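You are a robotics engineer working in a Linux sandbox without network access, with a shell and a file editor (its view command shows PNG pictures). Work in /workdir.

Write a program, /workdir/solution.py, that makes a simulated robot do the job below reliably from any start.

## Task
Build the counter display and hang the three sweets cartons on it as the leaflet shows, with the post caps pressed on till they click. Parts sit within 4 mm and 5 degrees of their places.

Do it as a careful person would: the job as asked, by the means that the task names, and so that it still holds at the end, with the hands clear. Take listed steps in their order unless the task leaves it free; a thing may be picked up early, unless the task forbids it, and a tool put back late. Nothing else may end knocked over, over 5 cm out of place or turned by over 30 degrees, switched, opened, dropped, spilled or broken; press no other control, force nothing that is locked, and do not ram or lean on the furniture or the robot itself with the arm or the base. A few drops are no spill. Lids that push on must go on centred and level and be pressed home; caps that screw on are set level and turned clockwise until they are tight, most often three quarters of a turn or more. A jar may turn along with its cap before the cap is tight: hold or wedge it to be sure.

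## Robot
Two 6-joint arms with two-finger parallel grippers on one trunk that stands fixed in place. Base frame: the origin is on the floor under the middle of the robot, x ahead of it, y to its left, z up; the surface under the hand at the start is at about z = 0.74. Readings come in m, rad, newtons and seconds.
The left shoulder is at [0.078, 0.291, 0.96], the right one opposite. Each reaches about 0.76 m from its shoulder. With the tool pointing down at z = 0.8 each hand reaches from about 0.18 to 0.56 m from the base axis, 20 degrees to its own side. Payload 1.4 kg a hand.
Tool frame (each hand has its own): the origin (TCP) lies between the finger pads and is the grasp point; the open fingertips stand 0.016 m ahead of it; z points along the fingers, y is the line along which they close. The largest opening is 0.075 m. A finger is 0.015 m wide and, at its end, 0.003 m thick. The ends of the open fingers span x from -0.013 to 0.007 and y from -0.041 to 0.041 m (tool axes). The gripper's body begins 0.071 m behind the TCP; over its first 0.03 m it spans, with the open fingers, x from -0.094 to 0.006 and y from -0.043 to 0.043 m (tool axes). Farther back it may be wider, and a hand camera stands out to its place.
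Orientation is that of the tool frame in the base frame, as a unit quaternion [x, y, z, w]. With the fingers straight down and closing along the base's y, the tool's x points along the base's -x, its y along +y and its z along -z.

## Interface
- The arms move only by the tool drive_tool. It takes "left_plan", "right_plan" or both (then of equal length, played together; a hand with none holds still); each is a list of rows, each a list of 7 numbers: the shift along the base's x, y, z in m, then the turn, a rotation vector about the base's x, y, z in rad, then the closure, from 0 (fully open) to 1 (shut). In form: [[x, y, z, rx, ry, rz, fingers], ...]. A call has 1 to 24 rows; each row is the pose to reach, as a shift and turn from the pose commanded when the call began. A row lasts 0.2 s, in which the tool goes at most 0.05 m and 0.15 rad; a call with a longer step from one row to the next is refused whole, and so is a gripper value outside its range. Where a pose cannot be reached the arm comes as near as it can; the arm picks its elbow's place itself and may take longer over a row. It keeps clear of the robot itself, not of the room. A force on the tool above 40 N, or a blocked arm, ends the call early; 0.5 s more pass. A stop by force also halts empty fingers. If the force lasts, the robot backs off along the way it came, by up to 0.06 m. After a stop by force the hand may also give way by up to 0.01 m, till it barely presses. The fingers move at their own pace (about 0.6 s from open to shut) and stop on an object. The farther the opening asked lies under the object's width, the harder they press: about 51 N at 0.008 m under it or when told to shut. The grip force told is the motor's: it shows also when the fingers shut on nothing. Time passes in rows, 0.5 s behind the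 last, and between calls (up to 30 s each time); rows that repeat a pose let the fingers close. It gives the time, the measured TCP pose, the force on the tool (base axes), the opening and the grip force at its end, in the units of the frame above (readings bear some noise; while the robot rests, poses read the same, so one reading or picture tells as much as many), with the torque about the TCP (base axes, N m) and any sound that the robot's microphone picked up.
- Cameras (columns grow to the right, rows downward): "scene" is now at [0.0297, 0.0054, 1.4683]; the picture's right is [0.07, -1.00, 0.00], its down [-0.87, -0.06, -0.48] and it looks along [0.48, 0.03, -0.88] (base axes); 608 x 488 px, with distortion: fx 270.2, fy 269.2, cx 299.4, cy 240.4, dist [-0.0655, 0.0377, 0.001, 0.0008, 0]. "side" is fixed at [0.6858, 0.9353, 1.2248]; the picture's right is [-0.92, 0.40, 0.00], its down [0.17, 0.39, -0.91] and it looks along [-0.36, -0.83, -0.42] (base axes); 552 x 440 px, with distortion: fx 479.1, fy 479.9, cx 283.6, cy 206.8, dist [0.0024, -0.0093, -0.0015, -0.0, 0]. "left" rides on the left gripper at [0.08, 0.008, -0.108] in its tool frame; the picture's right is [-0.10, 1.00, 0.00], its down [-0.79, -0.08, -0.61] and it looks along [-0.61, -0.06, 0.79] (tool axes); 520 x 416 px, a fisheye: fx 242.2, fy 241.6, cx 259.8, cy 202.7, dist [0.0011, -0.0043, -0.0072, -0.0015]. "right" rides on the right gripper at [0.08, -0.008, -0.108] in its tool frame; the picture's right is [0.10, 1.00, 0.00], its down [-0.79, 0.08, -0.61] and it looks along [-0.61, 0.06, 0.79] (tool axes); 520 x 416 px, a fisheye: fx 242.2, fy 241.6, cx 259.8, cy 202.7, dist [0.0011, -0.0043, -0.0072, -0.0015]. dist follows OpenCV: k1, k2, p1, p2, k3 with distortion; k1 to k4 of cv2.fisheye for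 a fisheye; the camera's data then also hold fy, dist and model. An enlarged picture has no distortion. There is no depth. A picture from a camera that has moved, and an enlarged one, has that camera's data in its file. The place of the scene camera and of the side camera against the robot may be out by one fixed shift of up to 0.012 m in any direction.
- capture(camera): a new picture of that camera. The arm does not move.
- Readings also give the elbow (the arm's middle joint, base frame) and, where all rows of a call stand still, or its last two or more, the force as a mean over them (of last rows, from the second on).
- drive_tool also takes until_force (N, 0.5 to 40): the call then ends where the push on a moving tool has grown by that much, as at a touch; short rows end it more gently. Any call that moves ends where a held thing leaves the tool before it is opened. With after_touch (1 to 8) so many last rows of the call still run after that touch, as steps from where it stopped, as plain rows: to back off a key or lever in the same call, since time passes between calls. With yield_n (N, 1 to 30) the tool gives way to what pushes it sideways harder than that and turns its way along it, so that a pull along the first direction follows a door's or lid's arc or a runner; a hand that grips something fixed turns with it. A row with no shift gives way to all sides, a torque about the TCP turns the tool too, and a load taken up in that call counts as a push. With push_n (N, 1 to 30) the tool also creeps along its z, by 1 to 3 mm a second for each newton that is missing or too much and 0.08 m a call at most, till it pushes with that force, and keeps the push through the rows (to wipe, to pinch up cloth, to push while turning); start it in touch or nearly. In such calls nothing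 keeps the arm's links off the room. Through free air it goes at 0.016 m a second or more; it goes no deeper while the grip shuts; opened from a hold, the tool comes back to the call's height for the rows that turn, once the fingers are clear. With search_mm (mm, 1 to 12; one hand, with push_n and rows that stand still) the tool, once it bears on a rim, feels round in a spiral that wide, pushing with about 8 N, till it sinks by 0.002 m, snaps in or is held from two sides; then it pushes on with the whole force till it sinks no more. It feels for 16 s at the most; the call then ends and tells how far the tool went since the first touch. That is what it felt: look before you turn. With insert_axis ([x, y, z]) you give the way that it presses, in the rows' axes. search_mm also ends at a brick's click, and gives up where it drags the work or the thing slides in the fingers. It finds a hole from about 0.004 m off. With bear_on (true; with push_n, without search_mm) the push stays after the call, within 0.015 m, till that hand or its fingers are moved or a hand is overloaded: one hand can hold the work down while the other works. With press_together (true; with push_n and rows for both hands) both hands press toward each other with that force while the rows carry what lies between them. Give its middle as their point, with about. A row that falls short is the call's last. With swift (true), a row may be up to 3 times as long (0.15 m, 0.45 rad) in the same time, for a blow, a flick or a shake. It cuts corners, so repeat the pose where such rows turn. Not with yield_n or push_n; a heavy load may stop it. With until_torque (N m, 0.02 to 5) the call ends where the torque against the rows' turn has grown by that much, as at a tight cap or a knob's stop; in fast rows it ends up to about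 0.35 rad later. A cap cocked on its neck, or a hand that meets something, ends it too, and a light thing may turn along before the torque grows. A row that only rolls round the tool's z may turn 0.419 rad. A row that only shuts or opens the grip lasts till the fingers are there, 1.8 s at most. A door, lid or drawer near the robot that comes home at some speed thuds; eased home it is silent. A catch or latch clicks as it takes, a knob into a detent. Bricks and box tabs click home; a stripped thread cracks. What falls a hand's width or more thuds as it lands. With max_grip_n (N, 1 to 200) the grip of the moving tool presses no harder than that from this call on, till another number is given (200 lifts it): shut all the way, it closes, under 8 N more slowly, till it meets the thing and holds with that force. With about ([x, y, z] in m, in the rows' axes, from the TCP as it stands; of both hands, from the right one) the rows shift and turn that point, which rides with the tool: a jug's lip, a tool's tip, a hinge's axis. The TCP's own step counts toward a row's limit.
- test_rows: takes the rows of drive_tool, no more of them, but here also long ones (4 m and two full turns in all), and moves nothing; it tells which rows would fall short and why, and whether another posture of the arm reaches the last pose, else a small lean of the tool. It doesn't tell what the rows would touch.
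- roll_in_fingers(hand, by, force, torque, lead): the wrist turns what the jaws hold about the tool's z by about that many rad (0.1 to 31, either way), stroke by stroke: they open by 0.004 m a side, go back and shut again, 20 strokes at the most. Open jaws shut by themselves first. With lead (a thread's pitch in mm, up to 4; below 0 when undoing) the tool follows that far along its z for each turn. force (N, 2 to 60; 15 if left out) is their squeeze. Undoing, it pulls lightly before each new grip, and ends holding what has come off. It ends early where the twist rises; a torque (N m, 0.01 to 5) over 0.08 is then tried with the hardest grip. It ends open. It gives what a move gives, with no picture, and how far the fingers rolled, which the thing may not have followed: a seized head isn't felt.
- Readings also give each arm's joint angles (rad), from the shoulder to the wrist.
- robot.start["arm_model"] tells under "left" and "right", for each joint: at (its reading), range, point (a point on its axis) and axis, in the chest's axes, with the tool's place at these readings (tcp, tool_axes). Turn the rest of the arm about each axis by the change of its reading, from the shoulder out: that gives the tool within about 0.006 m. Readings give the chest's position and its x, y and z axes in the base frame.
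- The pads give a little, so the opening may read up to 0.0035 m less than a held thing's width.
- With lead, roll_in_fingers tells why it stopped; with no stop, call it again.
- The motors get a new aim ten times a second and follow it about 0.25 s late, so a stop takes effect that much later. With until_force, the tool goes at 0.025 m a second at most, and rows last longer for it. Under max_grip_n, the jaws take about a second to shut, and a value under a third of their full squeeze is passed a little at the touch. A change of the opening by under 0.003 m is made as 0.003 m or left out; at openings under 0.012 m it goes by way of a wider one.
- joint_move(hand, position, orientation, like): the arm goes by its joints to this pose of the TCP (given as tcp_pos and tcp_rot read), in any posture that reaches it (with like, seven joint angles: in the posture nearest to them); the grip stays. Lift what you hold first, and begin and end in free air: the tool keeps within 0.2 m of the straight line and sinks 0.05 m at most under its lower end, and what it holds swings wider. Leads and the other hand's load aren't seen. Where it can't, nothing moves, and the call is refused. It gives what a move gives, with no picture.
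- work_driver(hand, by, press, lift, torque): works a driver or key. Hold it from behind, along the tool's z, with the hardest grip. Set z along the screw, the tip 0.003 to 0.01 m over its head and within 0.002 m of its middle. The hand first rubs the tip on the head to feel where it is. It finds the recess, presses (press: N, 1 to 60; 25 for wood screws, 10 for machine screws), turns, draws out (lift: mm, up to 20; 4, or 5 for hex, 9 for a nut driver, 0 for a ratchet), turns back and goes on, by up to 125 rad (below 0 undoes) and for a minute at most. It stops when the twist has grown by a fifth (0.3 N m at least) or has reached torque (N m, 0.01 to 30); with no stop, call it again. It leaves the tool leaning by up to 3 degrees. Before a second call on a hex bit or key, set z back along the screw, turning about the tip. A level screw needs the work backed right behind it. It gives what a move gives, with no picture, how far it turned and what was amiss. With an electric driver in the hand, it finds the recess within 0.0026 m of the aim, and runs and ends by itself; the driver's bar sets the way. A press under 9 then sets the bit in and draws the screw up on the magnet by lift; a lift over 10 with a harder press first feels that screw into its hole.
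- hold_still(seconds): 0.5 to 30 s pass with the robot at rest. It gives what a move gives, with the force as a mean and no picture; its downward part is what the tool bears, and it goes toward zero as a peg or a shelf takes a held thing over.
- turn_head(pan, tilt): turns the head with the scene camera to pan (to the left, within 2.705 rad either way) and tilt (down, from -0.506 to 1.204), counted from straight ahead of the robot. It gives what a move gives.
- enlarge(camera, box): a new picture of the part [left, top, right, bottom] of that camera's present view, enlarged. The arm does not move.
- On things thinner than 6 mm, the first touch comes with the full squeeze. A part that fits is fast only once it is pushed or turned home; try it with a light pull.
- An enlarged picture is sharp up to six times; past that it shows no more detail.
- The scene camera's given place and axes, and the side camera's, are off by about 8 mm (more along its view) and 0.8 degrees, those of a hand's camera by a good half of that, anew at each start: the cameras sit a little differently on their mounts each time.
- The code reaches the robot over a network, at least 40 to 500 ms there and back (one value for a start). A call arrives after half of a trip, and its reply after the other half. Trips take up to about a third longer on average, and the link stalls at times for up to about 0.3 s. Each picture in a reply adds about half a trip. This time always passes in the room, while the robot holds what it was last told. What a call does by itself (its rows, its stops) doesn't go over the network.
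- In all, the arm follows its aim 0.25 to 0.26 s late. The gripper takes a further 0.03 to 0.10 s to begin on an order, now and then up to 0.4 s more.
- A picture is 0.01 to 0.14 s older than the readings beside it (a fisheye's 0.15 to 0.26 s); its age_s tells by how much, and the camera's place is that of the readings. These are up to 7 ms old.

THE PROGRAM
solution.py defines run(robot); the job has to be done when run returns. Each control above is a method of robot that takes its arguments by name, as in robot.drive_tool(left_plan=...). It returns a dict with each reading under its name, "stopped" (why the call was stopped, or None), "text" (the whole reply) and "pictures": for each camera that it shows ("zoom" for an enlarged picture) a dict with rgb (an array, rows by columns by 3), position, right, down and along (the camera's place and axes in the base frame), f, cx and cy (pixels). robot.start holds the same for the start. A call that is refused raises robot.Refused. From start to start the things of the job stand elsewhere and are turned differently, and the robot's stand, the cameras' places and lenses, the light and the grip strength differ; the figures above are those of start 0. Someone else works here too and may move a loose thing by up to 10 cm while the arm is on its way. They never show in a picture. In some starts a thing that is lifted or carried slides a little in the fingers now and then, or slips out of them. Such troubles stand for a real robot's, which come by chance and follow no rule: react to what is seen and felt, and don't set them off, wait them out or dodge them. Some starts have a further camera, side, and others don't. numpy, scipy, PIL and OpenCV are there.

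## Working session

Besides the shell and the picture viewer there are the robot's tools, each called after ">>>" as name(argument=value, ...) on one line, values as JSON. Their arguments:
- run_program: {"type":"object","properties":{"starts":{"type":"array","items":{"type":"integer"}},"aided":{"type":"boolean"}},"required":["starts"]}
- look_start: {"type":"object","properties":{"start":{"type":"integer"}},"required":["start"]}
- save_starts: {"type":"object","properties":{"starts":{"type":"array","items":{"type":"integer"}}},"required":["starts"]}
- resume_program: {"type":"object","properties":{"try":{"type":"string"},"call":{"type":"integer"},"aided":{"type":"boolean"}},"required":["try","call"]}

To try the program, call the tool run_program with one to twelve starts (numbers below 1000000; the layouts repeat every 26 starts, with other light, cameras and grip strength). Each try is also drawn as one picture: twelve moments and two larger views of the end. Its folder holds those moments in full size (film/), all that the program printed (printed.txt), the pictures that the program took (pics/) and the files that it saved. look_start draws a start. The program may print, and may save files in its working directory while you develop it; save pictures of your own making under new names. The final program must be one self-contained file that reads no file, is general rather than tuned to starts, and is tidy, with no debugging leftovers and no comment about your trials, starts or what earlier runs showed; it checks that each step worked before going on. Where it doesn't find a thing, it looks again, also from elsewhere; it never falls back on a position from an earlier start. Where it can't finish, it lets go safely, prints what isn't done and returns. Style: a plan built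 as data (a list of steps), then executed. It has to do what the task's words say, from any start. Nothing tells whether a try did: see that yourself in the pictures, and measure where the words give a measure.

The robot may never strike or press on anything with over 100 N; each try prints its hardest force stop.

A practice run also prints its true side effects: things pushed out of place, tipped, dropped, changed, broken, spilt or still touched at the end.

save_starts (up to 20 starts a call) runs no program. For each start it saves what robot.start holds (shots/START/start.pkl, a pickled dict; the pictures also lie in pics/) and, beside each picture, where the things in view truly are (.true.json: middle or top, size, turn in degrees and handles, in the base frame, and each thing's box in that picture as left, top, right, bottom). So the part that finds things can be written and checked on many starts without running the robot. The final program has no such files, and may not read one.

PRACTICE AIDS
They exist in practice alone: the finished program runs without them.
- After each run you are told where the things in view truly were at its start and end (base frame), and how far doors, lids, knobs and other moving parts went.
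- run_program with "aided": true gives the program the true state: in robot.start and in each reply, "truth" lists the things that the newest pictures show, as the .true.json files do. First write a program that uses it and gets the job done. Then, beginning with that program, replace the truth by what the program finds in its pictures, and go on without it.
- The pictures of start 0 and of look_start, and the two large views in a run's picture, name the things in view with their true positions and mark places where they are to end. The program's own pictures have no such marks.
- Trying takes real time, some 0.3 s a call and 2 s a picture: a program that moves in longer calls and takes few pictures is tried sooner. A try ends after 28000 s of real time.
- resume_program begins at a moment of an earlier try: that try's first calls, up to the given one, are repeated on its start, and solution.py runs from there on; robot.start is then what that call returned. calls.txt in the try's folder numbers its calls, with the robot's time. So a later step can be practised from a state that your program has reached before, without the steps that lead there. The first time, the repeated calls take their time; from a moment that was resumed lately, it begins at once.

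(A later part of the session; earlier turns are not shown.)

```bash
cd /workdir; cat dev/kin.py dev/vis.py
```

```text
import numpy as np
from scipy.spatial.transform import Rotation as Rot
X,Y,Z=np.eye(3)
def rot(axis,a): return Rot.from_rotvec(np.asarray(axis,float)*a).as_matrix()
def pose(p=(0,0,0),R=None):
    T=np.eye(4);T[:3,3]=p
    if R is not None:T[:3,:3]=R
    return T
def inv(T):
    return pose(-T[:3,:3].T@T[:3,3],T[:3,:3].T)
DOWN=np.diag([-1.,1,-1])
LO=np.array([-2.583,-1.5359,0.035,-1.5359,0.035,-2.0595]);HI=np.array([3.019,2.0595,3.054,1.5359,3.1067,2.0595])
UP,FORE,FANG,WR=0.264,np.hypot(0.245,0.06),np.arctan2(0.06,0.245),0.074
W2T=np.array([0.044,0,0.1663])
def ik(side,T):
    s=1 if side=='left' else -1
    R=T[:3,:3];W=T[:3,3]-R@W2T-np.array([0.06,0.3*s,0.96])
    az=np.arctan2(W[1],W[0]);r=np.hypot(W[0],W[1])-0.02
    Rl=rot(Z,-az)@R
    z=Rl[:,2]
    pitch=np.arctan2(z[0],-z[2]); yaw=np.arcsin(np.clip(z[1],-1,1))
    a,b=r-WR*np.sin(pitch),W[2]+WR*np.cos(pitch)
    d=np.hypot(a,b)
    c=(UP**2+d*d-FORE**2)/(2*UP*d)
    if abs(c)>1: return None
    q2=np.arctan2(a,b)-np.arccos(c)
    fa=np.arctan2(b-UP*np.cos(q2),a-UP*np.sin(q2))
    lean=FANG-fa
    q3=lean-q2+np.pi/2
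    q4=np.pi/2-pitch-lean
    M=(rot(Y,-pitch)@rot(X,yaw)).T@Rl@DOWN.T
    roll=np.arctan2(M[1,0],M[0,0])
    return np.array([-s*az,q2,q3,q4,np.pi/2+s*yaw,s*roll])
def frames(side,q):
    s=1 if side=='left' else -1
    T1=pose([0.06,0.3*s,0.96],rot(Z,-s*q[0]))
    T2=T1@pose([0.02,0,0],rot(Y,q[1]))
    T3=T2@pose([0,0,0.264],rot(Y,q[2]-np.pi/2))
    T4=T3@pose([0.245,0,0.06],rot(Y,q[3]-np.pi/2))
    T5=T4@pose([0,0,-WR],rot(X,s*(q[4]-np.pi/2)))
    T6=T5@pose([0,0,0],rot(Z,s*q[5])@DOWN)
    return [T1,T2,T3,T4,T5,T6@pose(W2T)]
def fk(side,q): return frames(side,q)[-1]
def margin(side,T):
    q=ik(side,T)
    if q is None: return -1
    m=np.minimum(q-LO,HI-q); m[2]=min(m[2],q[2]-FANG-0.1)
    return m.min()
if __name__=='__main__':
    import pickle
    np.set_printoptions(precision=4,suppress=True,linewidth=150)
    for i in (0,2,7):
        s=pickle.load(open(f'../shots/{i}/start.pkl','rb'))
        for h in ('left','right'):
            q=np.array(s[h+'_joint angles'])[[0,1,3,4,5,6]]
            T=fk(h,q);print(q,ik(h,T),T[:3,3],s[h+'_tcp_pos'])
    for _ in range(5):
        q=np.random.uniform([-1,0,.5,-1,.5,-2],[1,1,2,1,2.5,2]);print(q,ik('left',fk('left',q))-q,ik('right',fk('right',q))-q)
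import numpy as np, cv2
from scipy.spatial import ConvexHull
from kin import *

def twist(d):
    return pose(d[:3], Rot.from_rotvec(d[3:]).as_matrix())
def untwist(T):
    return np.r_[T[:3,3], Rot.from_matrix(T[:3,:3]).as_rotvec()]
def apply(T,P):
    return np.asarray(P)@T[:3,:3].T+T[:3,3]

class Picture:
    def __init__(s,d):
        s.rgb=d['rgb']; s.h,s.w=s.rgb.shape[:2]
        s.f=np.array([d['f'],d.get('fy',d['f'])]); s.c=np.array([d['cx'],d['cy']])-0.5
        s.model=d.get('model'); s.dist=np.array(d.get('dist',[0.]*5))
        R=np.array([d['right'],d['down'],d['along']]).T
        s.read=pose(d['position'],Rot.from_matrix(R).as_matrix())
        s.img=cv2.GaussianBlur(np.sqrt(s.rgb.astype(np.float32)+4),(0,0),0.7)
    def project(s,P):
        k=s.dist
        if s.model=='fisheye':
            r=np.hypot(P[...,0],P[...,1])+1e-12
            t=np.minimum(np.arctan2(r,P[...,2]),1.3); t2=t*t
            xy=P[...,:2]*(t*(1+t2*(k[0]+t2*(k[1]+t2*(k[2]+t2*k[3]))))/r)[...,None]
        else:
            xy=P[...,:2]/np.maximum(P[...,2:],1e-3)
            if s.model:
                x,y=xy[...,0],xy[...,1]; r2=np.minimum(x*x+y*y,3)
                g=1+r2*(k[0]+r2*(k[1]+r2*k[4]))
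                xy=np.stack([x*g+2*k[2]*x*y+k[3]*(r2+2*x*x),y*g+k[2]*(r2+2*y*y)+2*k[3]*x*y],-1)
        return xy*s.f+s.c
    def ray(s,uv):
        uv=np.asarray(uv,float).reshape(-1,1,2)
        K=np.array([[s.f[0],0,s.c[0]],[0,s.f[1],s.c[1]],[0,0,1]])
        xy=cv2.fisheye.undistortPoints(uv,K,s.dist) if s.model=='fisheye' else cv2.undistortPoints(uv,K,s.dist)
        d=np.c_[xy.reshape(-1,2),np.ones(len(uv))]
        return d/np.linalg.norm(d,axis=1,keepdims=True)
def load(path):
    import json
    d=json.load(open(path+'.json')); d['rgb']=cv2.imread(path+'.png')[:,:,::-1].copy()
    return Picture(d)

class Shape:
    """edges to look for, convex solids that hide things"""
    def __init__(s,*pieces):
        s.edges=np.array([e for p in pieces for e in p[0]],float).reshape(-1,2,3)
        s.solids=[]
        s.corners=np.vstack([s.edges.reshape(-1,3)]+[np.array(v) for p in pieces for v in p[1]])
        for p in pieces:
            for v in p[1]:
                s.solids.append(np.unique(ConvexHull(v).equations.round(6),axis=0))
def loop(P): return [(P[i-1],P[i]) for i in range(len(P))]
def prism(A,B,ends=(1,1)):
    return (loop(A)*ends[0]+loop(B)*ends[1]+list(zip(A,B)),[list(A)+list(B)])
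def rect(x,y,z): return [(x[0],y[0],z),(x[1],y[0],z),(x[1],y[1],z),(x[0],y[1],z)]
def box(x,y,z,ends=(1,1)): return prism(rect(x,y,z[0]),rect(x,y,z[1]),ends)
def pm(a,c=0): return (c-a,c+a)
def lines(e): return (list(e),[])
def solid(p): return ([],p[1])

def hidden(P,eye,bodies,skin=0.0004):
    out=np.zeros(len(P),bool)
    for shape,T in bodies:
        Ti=inv(T);p=apply(Ti,P);d=apply(Ti,eye)-p
        for eq in shape.solids:
            den=d@eq[:,:3].T; num=-(p@eq[:,:3].T+eq[:,3]+skin)
            t=num/np.where(np.abs(den)<1e-12,1e-12,den)
            lo=np.where(den<0,t,0).max(1); hi=np.where(den>=0,t,1).min(1)
            out|=np.maximum(lo,0)<np.minimum(hi,1)
    return out

def samples(pic,C,bodies,blocks=(),chunk=14,most=10):
    """visible edge pieces: body index, edge index, share along edge, half length px"""
    rows=[]
    Ci=inv(C)
    for b,(shape,T) in enumerate(bodies):
        if not len(shape.edges): continue
        t=(np.arange(24)+.5)/24
        E=shape.edges
        P=E[:,None,0]+t[None,:,None]*(E[:,1]-E[:,0])[:,None]
        Pc=apply(Ci@T,P);uv=pic.project(Pc)
        inside=(Pc[...,2]>0.02)&(uv>-20).all(-1)&(uv<[pic.w+20,pic.h+20]).all(-1)
        step=np.linalg.norm(np.diff(uv,axis=1),axis=-1)
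        for e in np.flatnonzero(inside.any(1)):
            k=np.flatnonzero(inside[e]);a,c=k[0]/24,(k[-1]+1)/24
            L=step[e,np.minimum(k,22)].sum()
            if L<4: continue
            n=int(np.clip(L//chunk,1,most))
            rows+=[(b,e,a+(c-a)*(i+.5)/n,min(0.4*L/n,12),(c-a)/n*0.4) for i in range(n)]
    if not rows: return np.zeros((0,5))
    rows=np.array(rows)
    ok=np.ones(len(rows),bool)
    for s in (-1,0,1):
        P=points(rows,bodies,s*rows[:,4])
        Pc=apply(Ci,P);uv=pic.project(Pc)
        ok&=(Pc[:,2]>0.02)&(uv>3).all(1)&(uv<[pic.w-4,pic.h-4]).all(1)&~hidden(P,C[:3,3],list(bodies)+list(blocks))
        if pic.model=='fisheye': ok&=np.linalg.norm(uv-pic.c,axis=1)<0.47*pic.w
    return rows[ok]
def points(rows,bodies,shift=0):
    P=np.zeros((len(rows),3));t=rows[:,2]+shift
    for b,(shape,T) in enumerate(bodies):
        m=rows[:,0]==b
        if m.any():
            E=shape.edges[rows[m,1].astype(int)]
            P[m]=apply(T,E[:,0]+t[m,None]*(E[:,1]-E[:,0]))
    return P
NC=5
def edge_hits(pic,uv,tan,half,reach):
    """the strongest steps of colour across each edge piece: offsets and strengths"""
    nrm=np.c_[-tan[:,1],tan[:,0]]
    R=int(min(reach.max(),70))+3
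    o=np.arange(-R,R+1);a=np.linspace(-1,1,7)
    m=(uv[:,None,None]+o[None,None,:,None]*nrm[:,None,None]+(a[None,:]*half[:,None])[:,:,None,None]*tan[:,None,None]).astype(np.float32).reshape(-1,len(o),2)
    v=cv2.remap(pic.img,m[...,0],m[...,1],cv2.INTER_LINEAR,borderMode=cv2.BORDER_REPLICATE).reshape(len(uv),7,len(o),3)
    g=v[:,:,2:]-v[:,:,:-2]
    mean=g.mean(1)
    mag=np.linalg.norm(mean,axis=-1)
    noise=np.linalg.norm(g.std(1),axis=-1)
    l,c,r=mag[:,:-2],mag[:,1:-1],mag[:,2:]
    off=o[2:-2]+0.5*(r-l)/np.maximum(2*c-l-r,1e-6)
    q=np.clip((c-0.8*noise[:,1:-1]-0.05),0,None);q=q/(q+0.35)
    q=np.where((c>l)&(c>=r)&(np.abs(off)<reach[:,None]),q,0)
    k=np.argsort(-q*np.exp(-0.5*(off/reach[:,None])**2),axis=1)[:,:NC]
    return np.take_along_axis(off,k,1),np.take_along_axis(q,k,1)

def beam(J,off,q,S,sig,order,width=200):
    n=J.shape[1]
    x=np.zeros((1,n));P=S[None];sc=np.zeros(1)
    for i in order:
        Pj=P@J[i];v=Pj@J[i]+sig[i]**2
        r=off[i][None]-(x@J[i])[:,None]
        like=np.log(q[i]+1e-9)[None]+np.log(14/np.sqrt(v))[:,None]-0.5*r*r/v[:,None]
        tot=(sc[:,None]+np.c_[like,np.full(len(x),-1.0)])
        flat=np.argsort(-tot.ravel())[:width]
        flat=flat[tot.ravel()[flat]>tot.max()-15]
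        h,c=np.divmod(flat,tot.shape[1])
        hit=c<off.shape[1]
        K=Pj[h]/v[h,None]*hit[:,None]
        x=x[h]+K*r[h,np.minimum(c,off.shape[1]-1)][:,None]
        P=P[h]-K[:,:,None]*Pj[h][:,None,:];sc=tot.ravel()[flat]
    return x

def settle(J,off,q,W,x0,x,sig,scales=(3,2,1.4,1,1,1)):
    """robust least squares from many first guesses at once"""
    for k in scales:
        r=off[None]-(x@J.T)[:,:,None]
        w=q[None]*np.exp(-0.5*(r/(k*sig[None,:,None]))**2)
        tot=w.sum(2)
        target=(w*off[None]).sum(2)/(tot+1e-12)
        wt=tot/(tot+0.08)*np.sqrt(w.max(2))/(k*sig)**2
        H=W+np.einsum('hi,ia,ib->hab',wt,J,J,optimize=True)
        x=np.linalg.solve(H,((wt*target)@J-W@x0)[...,None])[...,0]
    score=np.log1p(8*w.max(2)).sum(1)-0.5*np.einsum('ha,ab,hb->h',x+x0,W,x+x0)
    b=score.argmax()
    return x[b],H[b],w[b].max(1),target[b]-J@x[b]

def fit(pics,place,S,blocks=None,rounds=3,slack=0.00025,search=True,most=10):
    S=np.diag(np.square(S)) if np.ndim(S)==1 else S
    n=len(S);W=np.linalg.inv(S);x=np.zeros(n);cover=S
    rng=np.random.default_rng(0)
    eps=1e-5
    for it in range(rounds):
        cams,bodies=place(x)
        near=[place(x+eps*e) for e in np.eye(n)]
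        data=[]
        for k,pic in enumerate(pics):
            rows=samples(pic,cams[k],bodies,blocks(x) if blocks else (),most=most)
            if not len(rows): continue
            Ci=inv(cams[k]);Pc=apply(Ci,points(rows,bodies));uv=pic.project(Pc)
            tan=pic.project(apply(Ci,points(rows,bodies,1e-3)))-uv;tan/=np.linalg.norm(tan,axis=1,keepdims=True)
            nrm=np.c_[-tan[:,1],tan[:,0]]
            J=np.array([((pic.project(apply(inv(c[k]),points(rows,b)))-uv)*nrm).sum(1)/eps for c,b in near]).T
            scale=pic.f[0]/np.linalg.norm(Pc,axis=1)
            sig=np.hypot(0.5,slack*scale)
            reach=3*np.sqrt(np.einsum('ia,ab,ib->i',J,cover,J)+sig**2)+1.5
            off,q=edge_hits(pic,uv,tan,rows[:,3],reach)
            data.append((J,off,q,sig,np.c_[np.full(len(rows),k),rows[:,:3]],uv,nrm,scale))
        J,off,q,sig,who,uv,nrm,scale=(np.concatenate(d) for d in zip(*data))
        first=np.zeros((1,n))
        if it==0 and search:
            good=np.flatnonzero(q.max(1)>0.3)
            for _ in range(3):
                first=np.vstack([first,beam(J,off,q,S,2*sig,rng.permutation(good)[:70])[::12]])
        d,H,match,res=settle(J,off,q,W,x,first,sig)
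        x=x+d
        cover=np.linalg.inv(H)*30+S*(0.02 if it==0 else 0.002)
    return dict(x=x,H=H,match=match,res=res,who=who,uv=uv+nrm*(J@d)[:,None],nrm=nrm,scale=scale)

def draw(pic,C,bodies,k=1,blocks=(),col=(0,255,0),r=None,idx=None,box=None):
    im=cv2.resize((255*(pic.rgb[:,:,::-1]/255.)**0.7).astype(np.uint8),None,fx=k,fy=k,interpolation=cv2.INTER_CUBIC)
    rows=samples(pic,C,bodies,blocks,chunk=4,most=60)
    if len(rows):
        uv=pic.project(apply(inv(C),points(rows,bodies)))
        for p in uv: cv2.circle(im,tuple((((p+.5)*k-.5)*16).round().astype(int).tolist()),8,col,-1,cv2.LINE_AA,4)
    return im
def tile(ims,cols,out):
    h=max(i.shape[0] for i in ims);w=max(i.shape[1] for i in ims)
    M=np.zeros(((len(ims)+cols-1)//cols*h,cols*w,3),np.uint8)
    for k,i in enumerate(ims): M[k//cols*h:k//cols*h+i.shape[0],k%cols*w:k%cols*w+i.shape[1]]=i
    cv2.imwrite(out,M)
```

```bash
cd /workdir; cat dev/mdl.py dev/cal.py dev/rb.py dev/ex.py solution.py
```

```text
from vis import *
def mm(*pieces):
    return Shape(*[([np.array(e,float)/1000 for e in p[0]],[np.array(v,float)/1000 for v in p[1]]) for p in pieces])
def disc(c,r,a,b,n=6):
    return loop([np.array(c)+r*(np.cos(t)*a+np.sin(t)*b) for t in np.arange(n)*2*np.pi/n])
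D=dict(hx=21.5,hy=23.5,hz=30.,rkx=11.7,rkz=17.5,rky=70.,rax=0.,rat=3.,ray=95.,rayc=-290.,raz=50.,pz=9.8,pb=2.3,sx=25.,sy=120.,sa=13.8,sb=15.8,sz=45.,ln=10.,gw=3.4,gd=7.,ny=70.,nw=11.3,nz=77.,hz0=15.,sl=45.3,bz=8.5,px=64.7,py=149.8)
def build(D=D):
    g=type('G',(),D)
    M={}
    M['board']=mm(box(pm(180,-30),pm(450),(-g.bz,0)),
        *[box(pm(g.hx,95),pm(g.hy,y),(0,g.hz)) for y in (-230,-320)],
        *[box((x+s*4,x+s*g.rkx),pm(g.rky,315),(0,g.rkz)) for x in (-120,-30,60) for s in (-1,1)],
        box(pm(g.rat,g.rax),pm(g.ray,g.rayc),(0,g.raz)))
    M['foot']=mm(box(pm(g.px),pm(g.py),(g.pb,g.pz)),*[box(pm(g.sa,g.sx),pm(g.sb,s*g.sy),(g.pz,g.sz)) for s in (-1,1)])
    M['post']=mm(box((-10,-g.gw),pm(12),(0,250)),box((g.gw,10),pm(12),(0,250)),solid(box(pm(g.gw+1),pm(12-g.gd),(0,250))),
        *[lines(loop([(x,-2.5,z-5.5),(x,2.5,z-5.5),(x,2.5,z+5.5),(x,-2.5,z+5.5)])) for x in (-10.1,10.1) for z in g.sl+20*np.arange(9)])
    holes=[lines(disc((x,y,z),2.5,Y,Z,4)) for x in (-3.1,3.1) for y in range(-90,91,20) for z in g.hz0+np.array([0,20,40])]
    M['plain']=mm(box(pm(3),pm(114),(0,70)))
    M['sign']=mm(box(pm(3),pm(114),(0,50)))
    ys=[-114,-g.ny-g.nw,-g.ny+g.nw,-g.nw,g.nw,g.ny-g.nw,g.ny+g.nw,114]
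    outline=[(-114,0)]+[(y,z) for i,y in enumerate(ys) for z in ((85,) if i in(0,7) else (85,g.nz) if i%2 else (g.nz,85))]+[(114,0)]
    M['notched']=mm(lines(prism([(-3,y,z) for y,z in outline],[(3,y,z) for y,z in outline])[0]),solid(box(pm(3),pm(114),(0,g.nz))),*[solid(box(pm(3),ys[i:i+2],(70,85))) for i in (0,2,4,6)])
    return M
def start_scene(M,K):
    at=lambda *p:K@pose(np.array(p)/1000)
    return [(M['board'],K),(M['foot'],K),(M['post'],at(95,-230,0)),(M['post'],at(95,-320,0)),(M['sign'],at(-120,315,0)),(M['plain'],at(-30,315,0)),(M['notched'],at(60,315,0))]
def kit_of(truth):
    c=[t['centre'] for t in truth if t['name']=='plain pegboard'][0]
    return pose([c[0]+.03,c[1]-.315,.749])
from mdl import *
from t4 import gravity
def E0(h):
    s=1 if h=='left' else -1
    R=np.array([[-.1*s,.995,0],[-.7865,-.079*s,-.6125],[-.609,-.06*s,.791]]).T
    return pose([.0798,.0078*s,-.1073],Rot.from_matrix(R).as_matrix())
def hand_shape(w=.075):
    return Shape(solid(box((-.094,.006),(-.06,.06),(-.12,-.071))),*[solid(prism(rect((-.013,.007),(s*w/2,s*(w/2+.004)),.016),rect((-.06,.007),(s*w/2,s*(w/2+.025)),-.071))) for s in (-1,1)])
class Arm:
    def __init__(s,h,K,E):
        s.h=h;s.K=K;s.E=E
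        s.x=np.r_[np.zeros(18),np.radians([0,.03,.1,.25,.4,0])]
        s.P=np.diag(np.r_[[.008]*3,[.012]*3,.015,.015,.015,.04,.03,.04,[.004]*3,[.007]*3,np.radians([.001,.03,.08,.15,.2,.001])]**2)
        s.sh=pose([.06,.3*(1 if h=='left' else -1),.96])
    def tool(s,q,x=None):
        x=s.x if x is None else x
        return inv(s.K)@s.sh@twist(x[:6])@inv(s.sh)@fk(s.h,q+x[6:12]+x[18:]*gravity(s.h,q))
    def mount(s,x=None): return twist((s.x if x is None else x)[12:18])@s.E
    def cam(s,q,x=None): return s.tool(q,x)@s.mount(x)
    def read_for(s,T):
        R=s.K@T
        for _ in range(4): R=R@inv(s.tool(ik(s.h,R)))@T
        return R
    def see(s,p,B,w=.075,more=()):
        q=ik(s.h,p.read@inv(s.E));C=s.cam(q)
        J=np.array([untwist(inv(C)@s.cam(q,s.x+1e-5*e))/1e-5 for e in np.eye(len(s.x))]).T
        Jq=np.array([untwist(inv(C)@s.cam(q+1e-5*e))/1e-5 for e in np.eye(6)]).T
        N=Jq@Jq.T*.0015**2+np.diag([.0004]*3+[.001]*3)**2
        S=J@s.P@J.T+N;hs=hand_shape(w)
        f=fit([p,*more],lambda x:([C@twist(x)]*(1+len(more)),B),S*2,blocks=lambda x:[(hs,C@twist(x)@inv(s.mount()))],slack=.0004)
        I=(f['H']-np.linalg.inv(S*2));b=f['H']@f['x']
        I,b=I/3,b/3
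        A=np.linalg.inv(np.eye(6)+I@N);I,b=A@I,A@b
        s.P=np.linalg.inv(np.linalg.inv(s.P)+J.T@I@J);s.x=s.x+s.P@J.T@b
        print(s.h,len(f['match']),'%.2f'%f['match'].mean(),(f['x'][:3]*1000).round(1),np.degrees(f['x'][3:]).round(2))
        return C@twist(f['x'])
import pickle,time,os
from vis import *
np.set_printoptions(precision=4,suppress=True,linewidth=170)
class Bot:
    def __init__(s,robot):
        s.robot=robot;s.last=robot.start;s.grip={'left':0,'right':0};s.log=[('start',{},robot.start)]
    def call(s,name,**kw):
        r=getattr(s.robot,name)(**kw)
        if 'left_tcp_pos' in r: s.last=r
        s.log.append((name,kw,r))
        if r.get('stopped'): print('STOP',name,r['stopped'])
        return r
    def save(s): pickle.dump(s.log,open('log.pkl','wb'))
    def q(s,h): return np.array(s.last[h+'_joint angles'])[[0,1,3,4,5,6]]
    def T(s,h): return pose(s.last[h+'_tcp_pos'],Rot.from_quat(s.last[h+'_tcp_rot']).as_matrix())
    def rows(s,h,Ts,T0,**kw):
        while Ts:
            part,Ts=Ts[:24],Ts[24:]
            rows=[[*(T[:3,3]-T0[:3,3]),*Rot.from_matrix(T[:3,:3]@T0[:3,:3].T).as_rotvec(),s.grip[h]] for T in part]
            r=s.call('drive_tool',**{h+'_plan':np.array(rows).tolist()},**kw);T0=part[-1]
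            if r['stopped']: break
        return r
    def goto(s,h,T,hold=1,**kw):
        q0,q1=s.q(h),ik(h,T)
        for n in range(1,200):
            Ts=[fk(h,q0+(q1-q0)*i/n) for i in range(n+1)]
            d=np.array([untwist(inv(a)@b) for a,b in zip(Ts,Ts[1:])])
            if np.linalg.norm(d[:,:3],axis=1).max()<0.04 and np.linalg.norm(d[:,3:],axis=1).max()<0.14: break
        return s.rows(h,Ts[1:]+Ts[-1:]*hold,Ts[0],**kw)
    def line(s,h,T,step=0.02,hold=0,**kw):
        T0=s.T(h);dp=T[:3,3]-T0[:3,3];dr=Rot.from_matrix(T[:3,:3]@T0[:3,:3].T).as_rotvec()
        n=int(max(np.linalg.norm(dp)/step,np.linalg.norm(dr)/0.12))+1
        Ts=[pose(T0[:3,3]+dp*i/n,Rot.from_rotvec(dr*i/n).as_matrix()@T0[:3,:3]) for i in range(1,n+1)]
        return s.rows(h,Ts+Ts[-1:]*hold,T0,**kw)
    def shift(s,h,d,**kw):
        return s.line(h,pose(d)@s.T(h),**kw)
    def err(s,h,T):
        A=s.T(h);return np.r_[1000*(A[:3,3]-T[:3,3]),np.degrees(Rot.from_matrix(A[:3,:3]@T[:3,:3].T).as_rotvec())]
    def fingers(s,h,c,**kw):
        s.grip[h]=c
        return s.call('drive_tool',**{h+'_plan':[[0]*6+[c]]},**kw)
    def shot(s,cam): return Picture(s.call('capture',camera=cam)['pictures'][cam])
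    def zoom(s,cam,uv,w):
        return Picture(s.call('enlarge',camera=cam,box=[int(uv[0]-w/2),int(uv[1]-.4*w),int(uv[0]+w/2),int(uv[1]+.4*w)])['pictures']['zoom'])
def tool(p,lean=0,yaw=0,roll=0):
    return pose(p,rot(Z,np.radians(yaw))@rot(Y,-np.radians(lean))@rot(Z,np.radians(roll))@DOWN)
from rb import *
from cal import *
class Ex(Bot):
    def __init__(s,robot,K=None):
        super().__init__(robot)
        s.K=kit_of(robot.start['truth']) if K is None else K;s.M=build();s.B=start_scene(s.M,np.eye(4))
        s.A={h:Arm(h,s.K,E0(h)) for h in ('left','right')};s.pics={}
    def see(s,h):
        p=s.shot(h);return p,s.A[h].see(p,s.B,s.last[h+'_width'])
    def calib(s,h):
        g=1 if h=='left' else -1
        for p,l,y,r in (((.3,.25*g,1.0),0,0,0),((.35,.2*g,.96),20,-50*g,20),((.33,.12*g,.98),10,40*g,-50),((.4,.25*g,.95),5,-20*g,-70*g),((.3,.3*g,.97),25,-10*g,60*g)):
            s.goto(h,tool(p,l,y,r));s.see(h)
    def true(s,h): return s.A[h].tool(ik(h,s.T(h)))
    def go(s,h,T,fine=0,line=False,**kw):
        R=s.A[h].read_for(T)
        r=(s.line if line else s.goto)(h,R,**kw)
        for _ in range(fine):
            e=s.err(h,R)
            if np.abs(e[:3]).max()<.5 and np.abs(e[3:]).max()<.3: break
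            r=s.line(h,R,hold=1)
        return r
    def keep(s,name,p,C=None,**extra): s.pics[name]=dict(p=p,C=C,tools={h:s.true(h) for h in s.A},w={h:s.last[h+'_width'] for h in s.A},**extra)
    def close(s,name,h,X,size):
        p,C=s.see(h);Pc=apply(inv(C),np.array(X));uv=p.project(Pc)
        w=max(size*p.f[0]/np.linalg.norm(Pc),80)
        s.keep(name+'_w',p,C);s.keep(name,s.zoom(h,np.clip(uv,[w/2,.4*w],[p.w-w/2,p.h-.4*w]),w),C)
    def far(s,name,cam,X,size):
        p=Picture(s.log[0][2]['pictures'][cam]);Pc=apply(inv(p.read)@s.K,np.array(X));uv=p.project(Pc)
        w=size*p.f[0]/Pc[2]
        s.keep(name,s.zoom(cam,np.clip(uv,[w/2,.4*w],[p.w-w/2,p.h-.4*w]),w),cam=cam)
    def save(s):
        super().save();pickle.dump((s.pics,s.A),open('pics.pkl','wb'))
def aimed(X,dist,lean,yaw,roll=0):
    T=tool((0,0,0),lean,yaw,roll);d=np.array([-.25,0,.97])
    T[:3,3]=np.array(X)-T[:3,:3]@(np.array([.08,0,-.107])+dist*d);return T
import sys; sys.path.insert(0,'/workdir/dev')
from ex import *
def run(robot):
    b=Ex(robot)
    try: work(b)
    finally: b.save()
def work(b):
    L,R='left','right'
    b.calib(L);b.goto(L,tool((.28,.43,1.0)));b.calib(R)
    def via(h,T):
        up=pose([0,0,max(0,.16-T[2,3])])
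        if b.true(h)[2,3]<.15: b.shift(h,[0,0,.16-b.true(h)[2,3]])
        if margin(h,b.K@T)<.03: print('unreachable');return False
        b.go(h,up@T);b.go(h,T,line=True,hold=1);return True
    for n,X,size,d,l,y in (('hookA',(-.025,-.22,.035),.1,.2,35,0),('hookB',(-.025,-.22,.035),.1,.22,25,-80),('hookC',(-.025,-.36,.035),.1,.22,25,100),
          ('cartA',(-.153,-.118,.05),.15,.24,30,-29),('cartB',(-.153,-.118,.05),.15,.24,30,61),('sock',(.025,-.12,.04),.07,.19,15,20)):
        if via(R,aimed(X,d,l,y)): b.close(n,R,X,size)
    # is the foot loose
    via(R,tool((-.02,-.12,.035),30));b.fingers(R,1)
    r=b.shift(R,[.035,0,0],until_force=12);print('push',r['right_force'],b.true(R)[:3,3],[t for t in r.get('truth',[]) if 'foot' in t['name']])
    b.far('push','scene',(.025,-.12,.03),.15)
    b.shift(R,[-.02,0,0.02]);b.fingers(R,0)
    via(R,aimed((.095,-.23,.24),.2,50,10));b.close('posttop',R,(.095,-.23,.24),.06)
    b.goto(R,tool((.25,-.45,1.0)))
    # gripper
    for n,(l,y,ro) in dict(g1=(90,-70,55),g2=(90,-70,-35),g3=(20,0,0),g4=(20,-90,0)).items():
        T=tool((-.17,-.03,.27),l,y,ro)
        if not via(L,T): continue
        b.see(L);X=apply(b.true(L),[-.02,0,-.07])
        b.far(n,'scene',X,.3);b.far(n+'s','side',X,.33);b.far(n+'t','scene',apply(b.true(L),[-.02,0,-.03]),.16)
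    b.goto(L,tool((.3,.35,.98)))
    for c in (0,.5,1):
        b.fingers(L,c);b.call('hold_still',seconds=.5);b.close('fing%d'%(c*2),L,apply(b.true(L),[0,0,-.01]),.14);print(b.last['left_width'])
    b.fingers(L,0)
    X=(-.167,.356,.008)
    via(L,aimed(X,.22,15,0));b.close('capA',L,X,.06)
    via(L,tool((-.167,.356,.018),0,10));b.close('capB',L,X,.1)
    r=b.fingers(L,1,max_grip_n=20);print('cap',r['left_width'],r['left_finger_force'])
    b.close('capC',L,X,.08)
    via(L,tool((-.17,.1,.42),150,-60));b.close('capD',L,apply(b.true(L),[0,0,.01]),.08);b.far('capE','scene',apply(b.true(L),[0,0,.01]),.08)
    b.go(L,tool((-.25,.3,.3),60,0))
    via(L,tool((-.167,.356,.0185),0,10));b.fingers(L,0);b.shift(L,[0,0,.15])
    # post
    b.go(R,tool((-.02,-.23,.16),50));b.go(R,tool((.095,-.23,.15),50),line=True,fine=2);b.close('postA',R,(.095,-.23,.1),.2)
    r=b.fingers(R,1,max_grip_n=200);print('post',r['right_width'],r['right_finger_force'],r['right_force'])
    r=b.shift(R,[0,0,.075]);print(r['right_force'])
    b.B.pop(2)
    b.go(R,tool((.025,-.12,.215),50),line=True,fine=2);b.close('postB',R,(.025,-.12,.06),.07);b.far('postC','side',(.025,-.12,.06),.1);b.far('postD','scene',(.025,-.12,.06),.1)
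    r=b.shift(R,[0,0,-.06],until_force=10);print('ins',r['right_force'],b.true(R)[:3,3],r['text'][-300:])
    b.fingers(R,0);b.shift(R,[-.08,0,.02]);b.far('postE','scene',(.025,-.12,.26),.07)
    print([t for t in b.last['truth'] if 'post' in t['name']])
```

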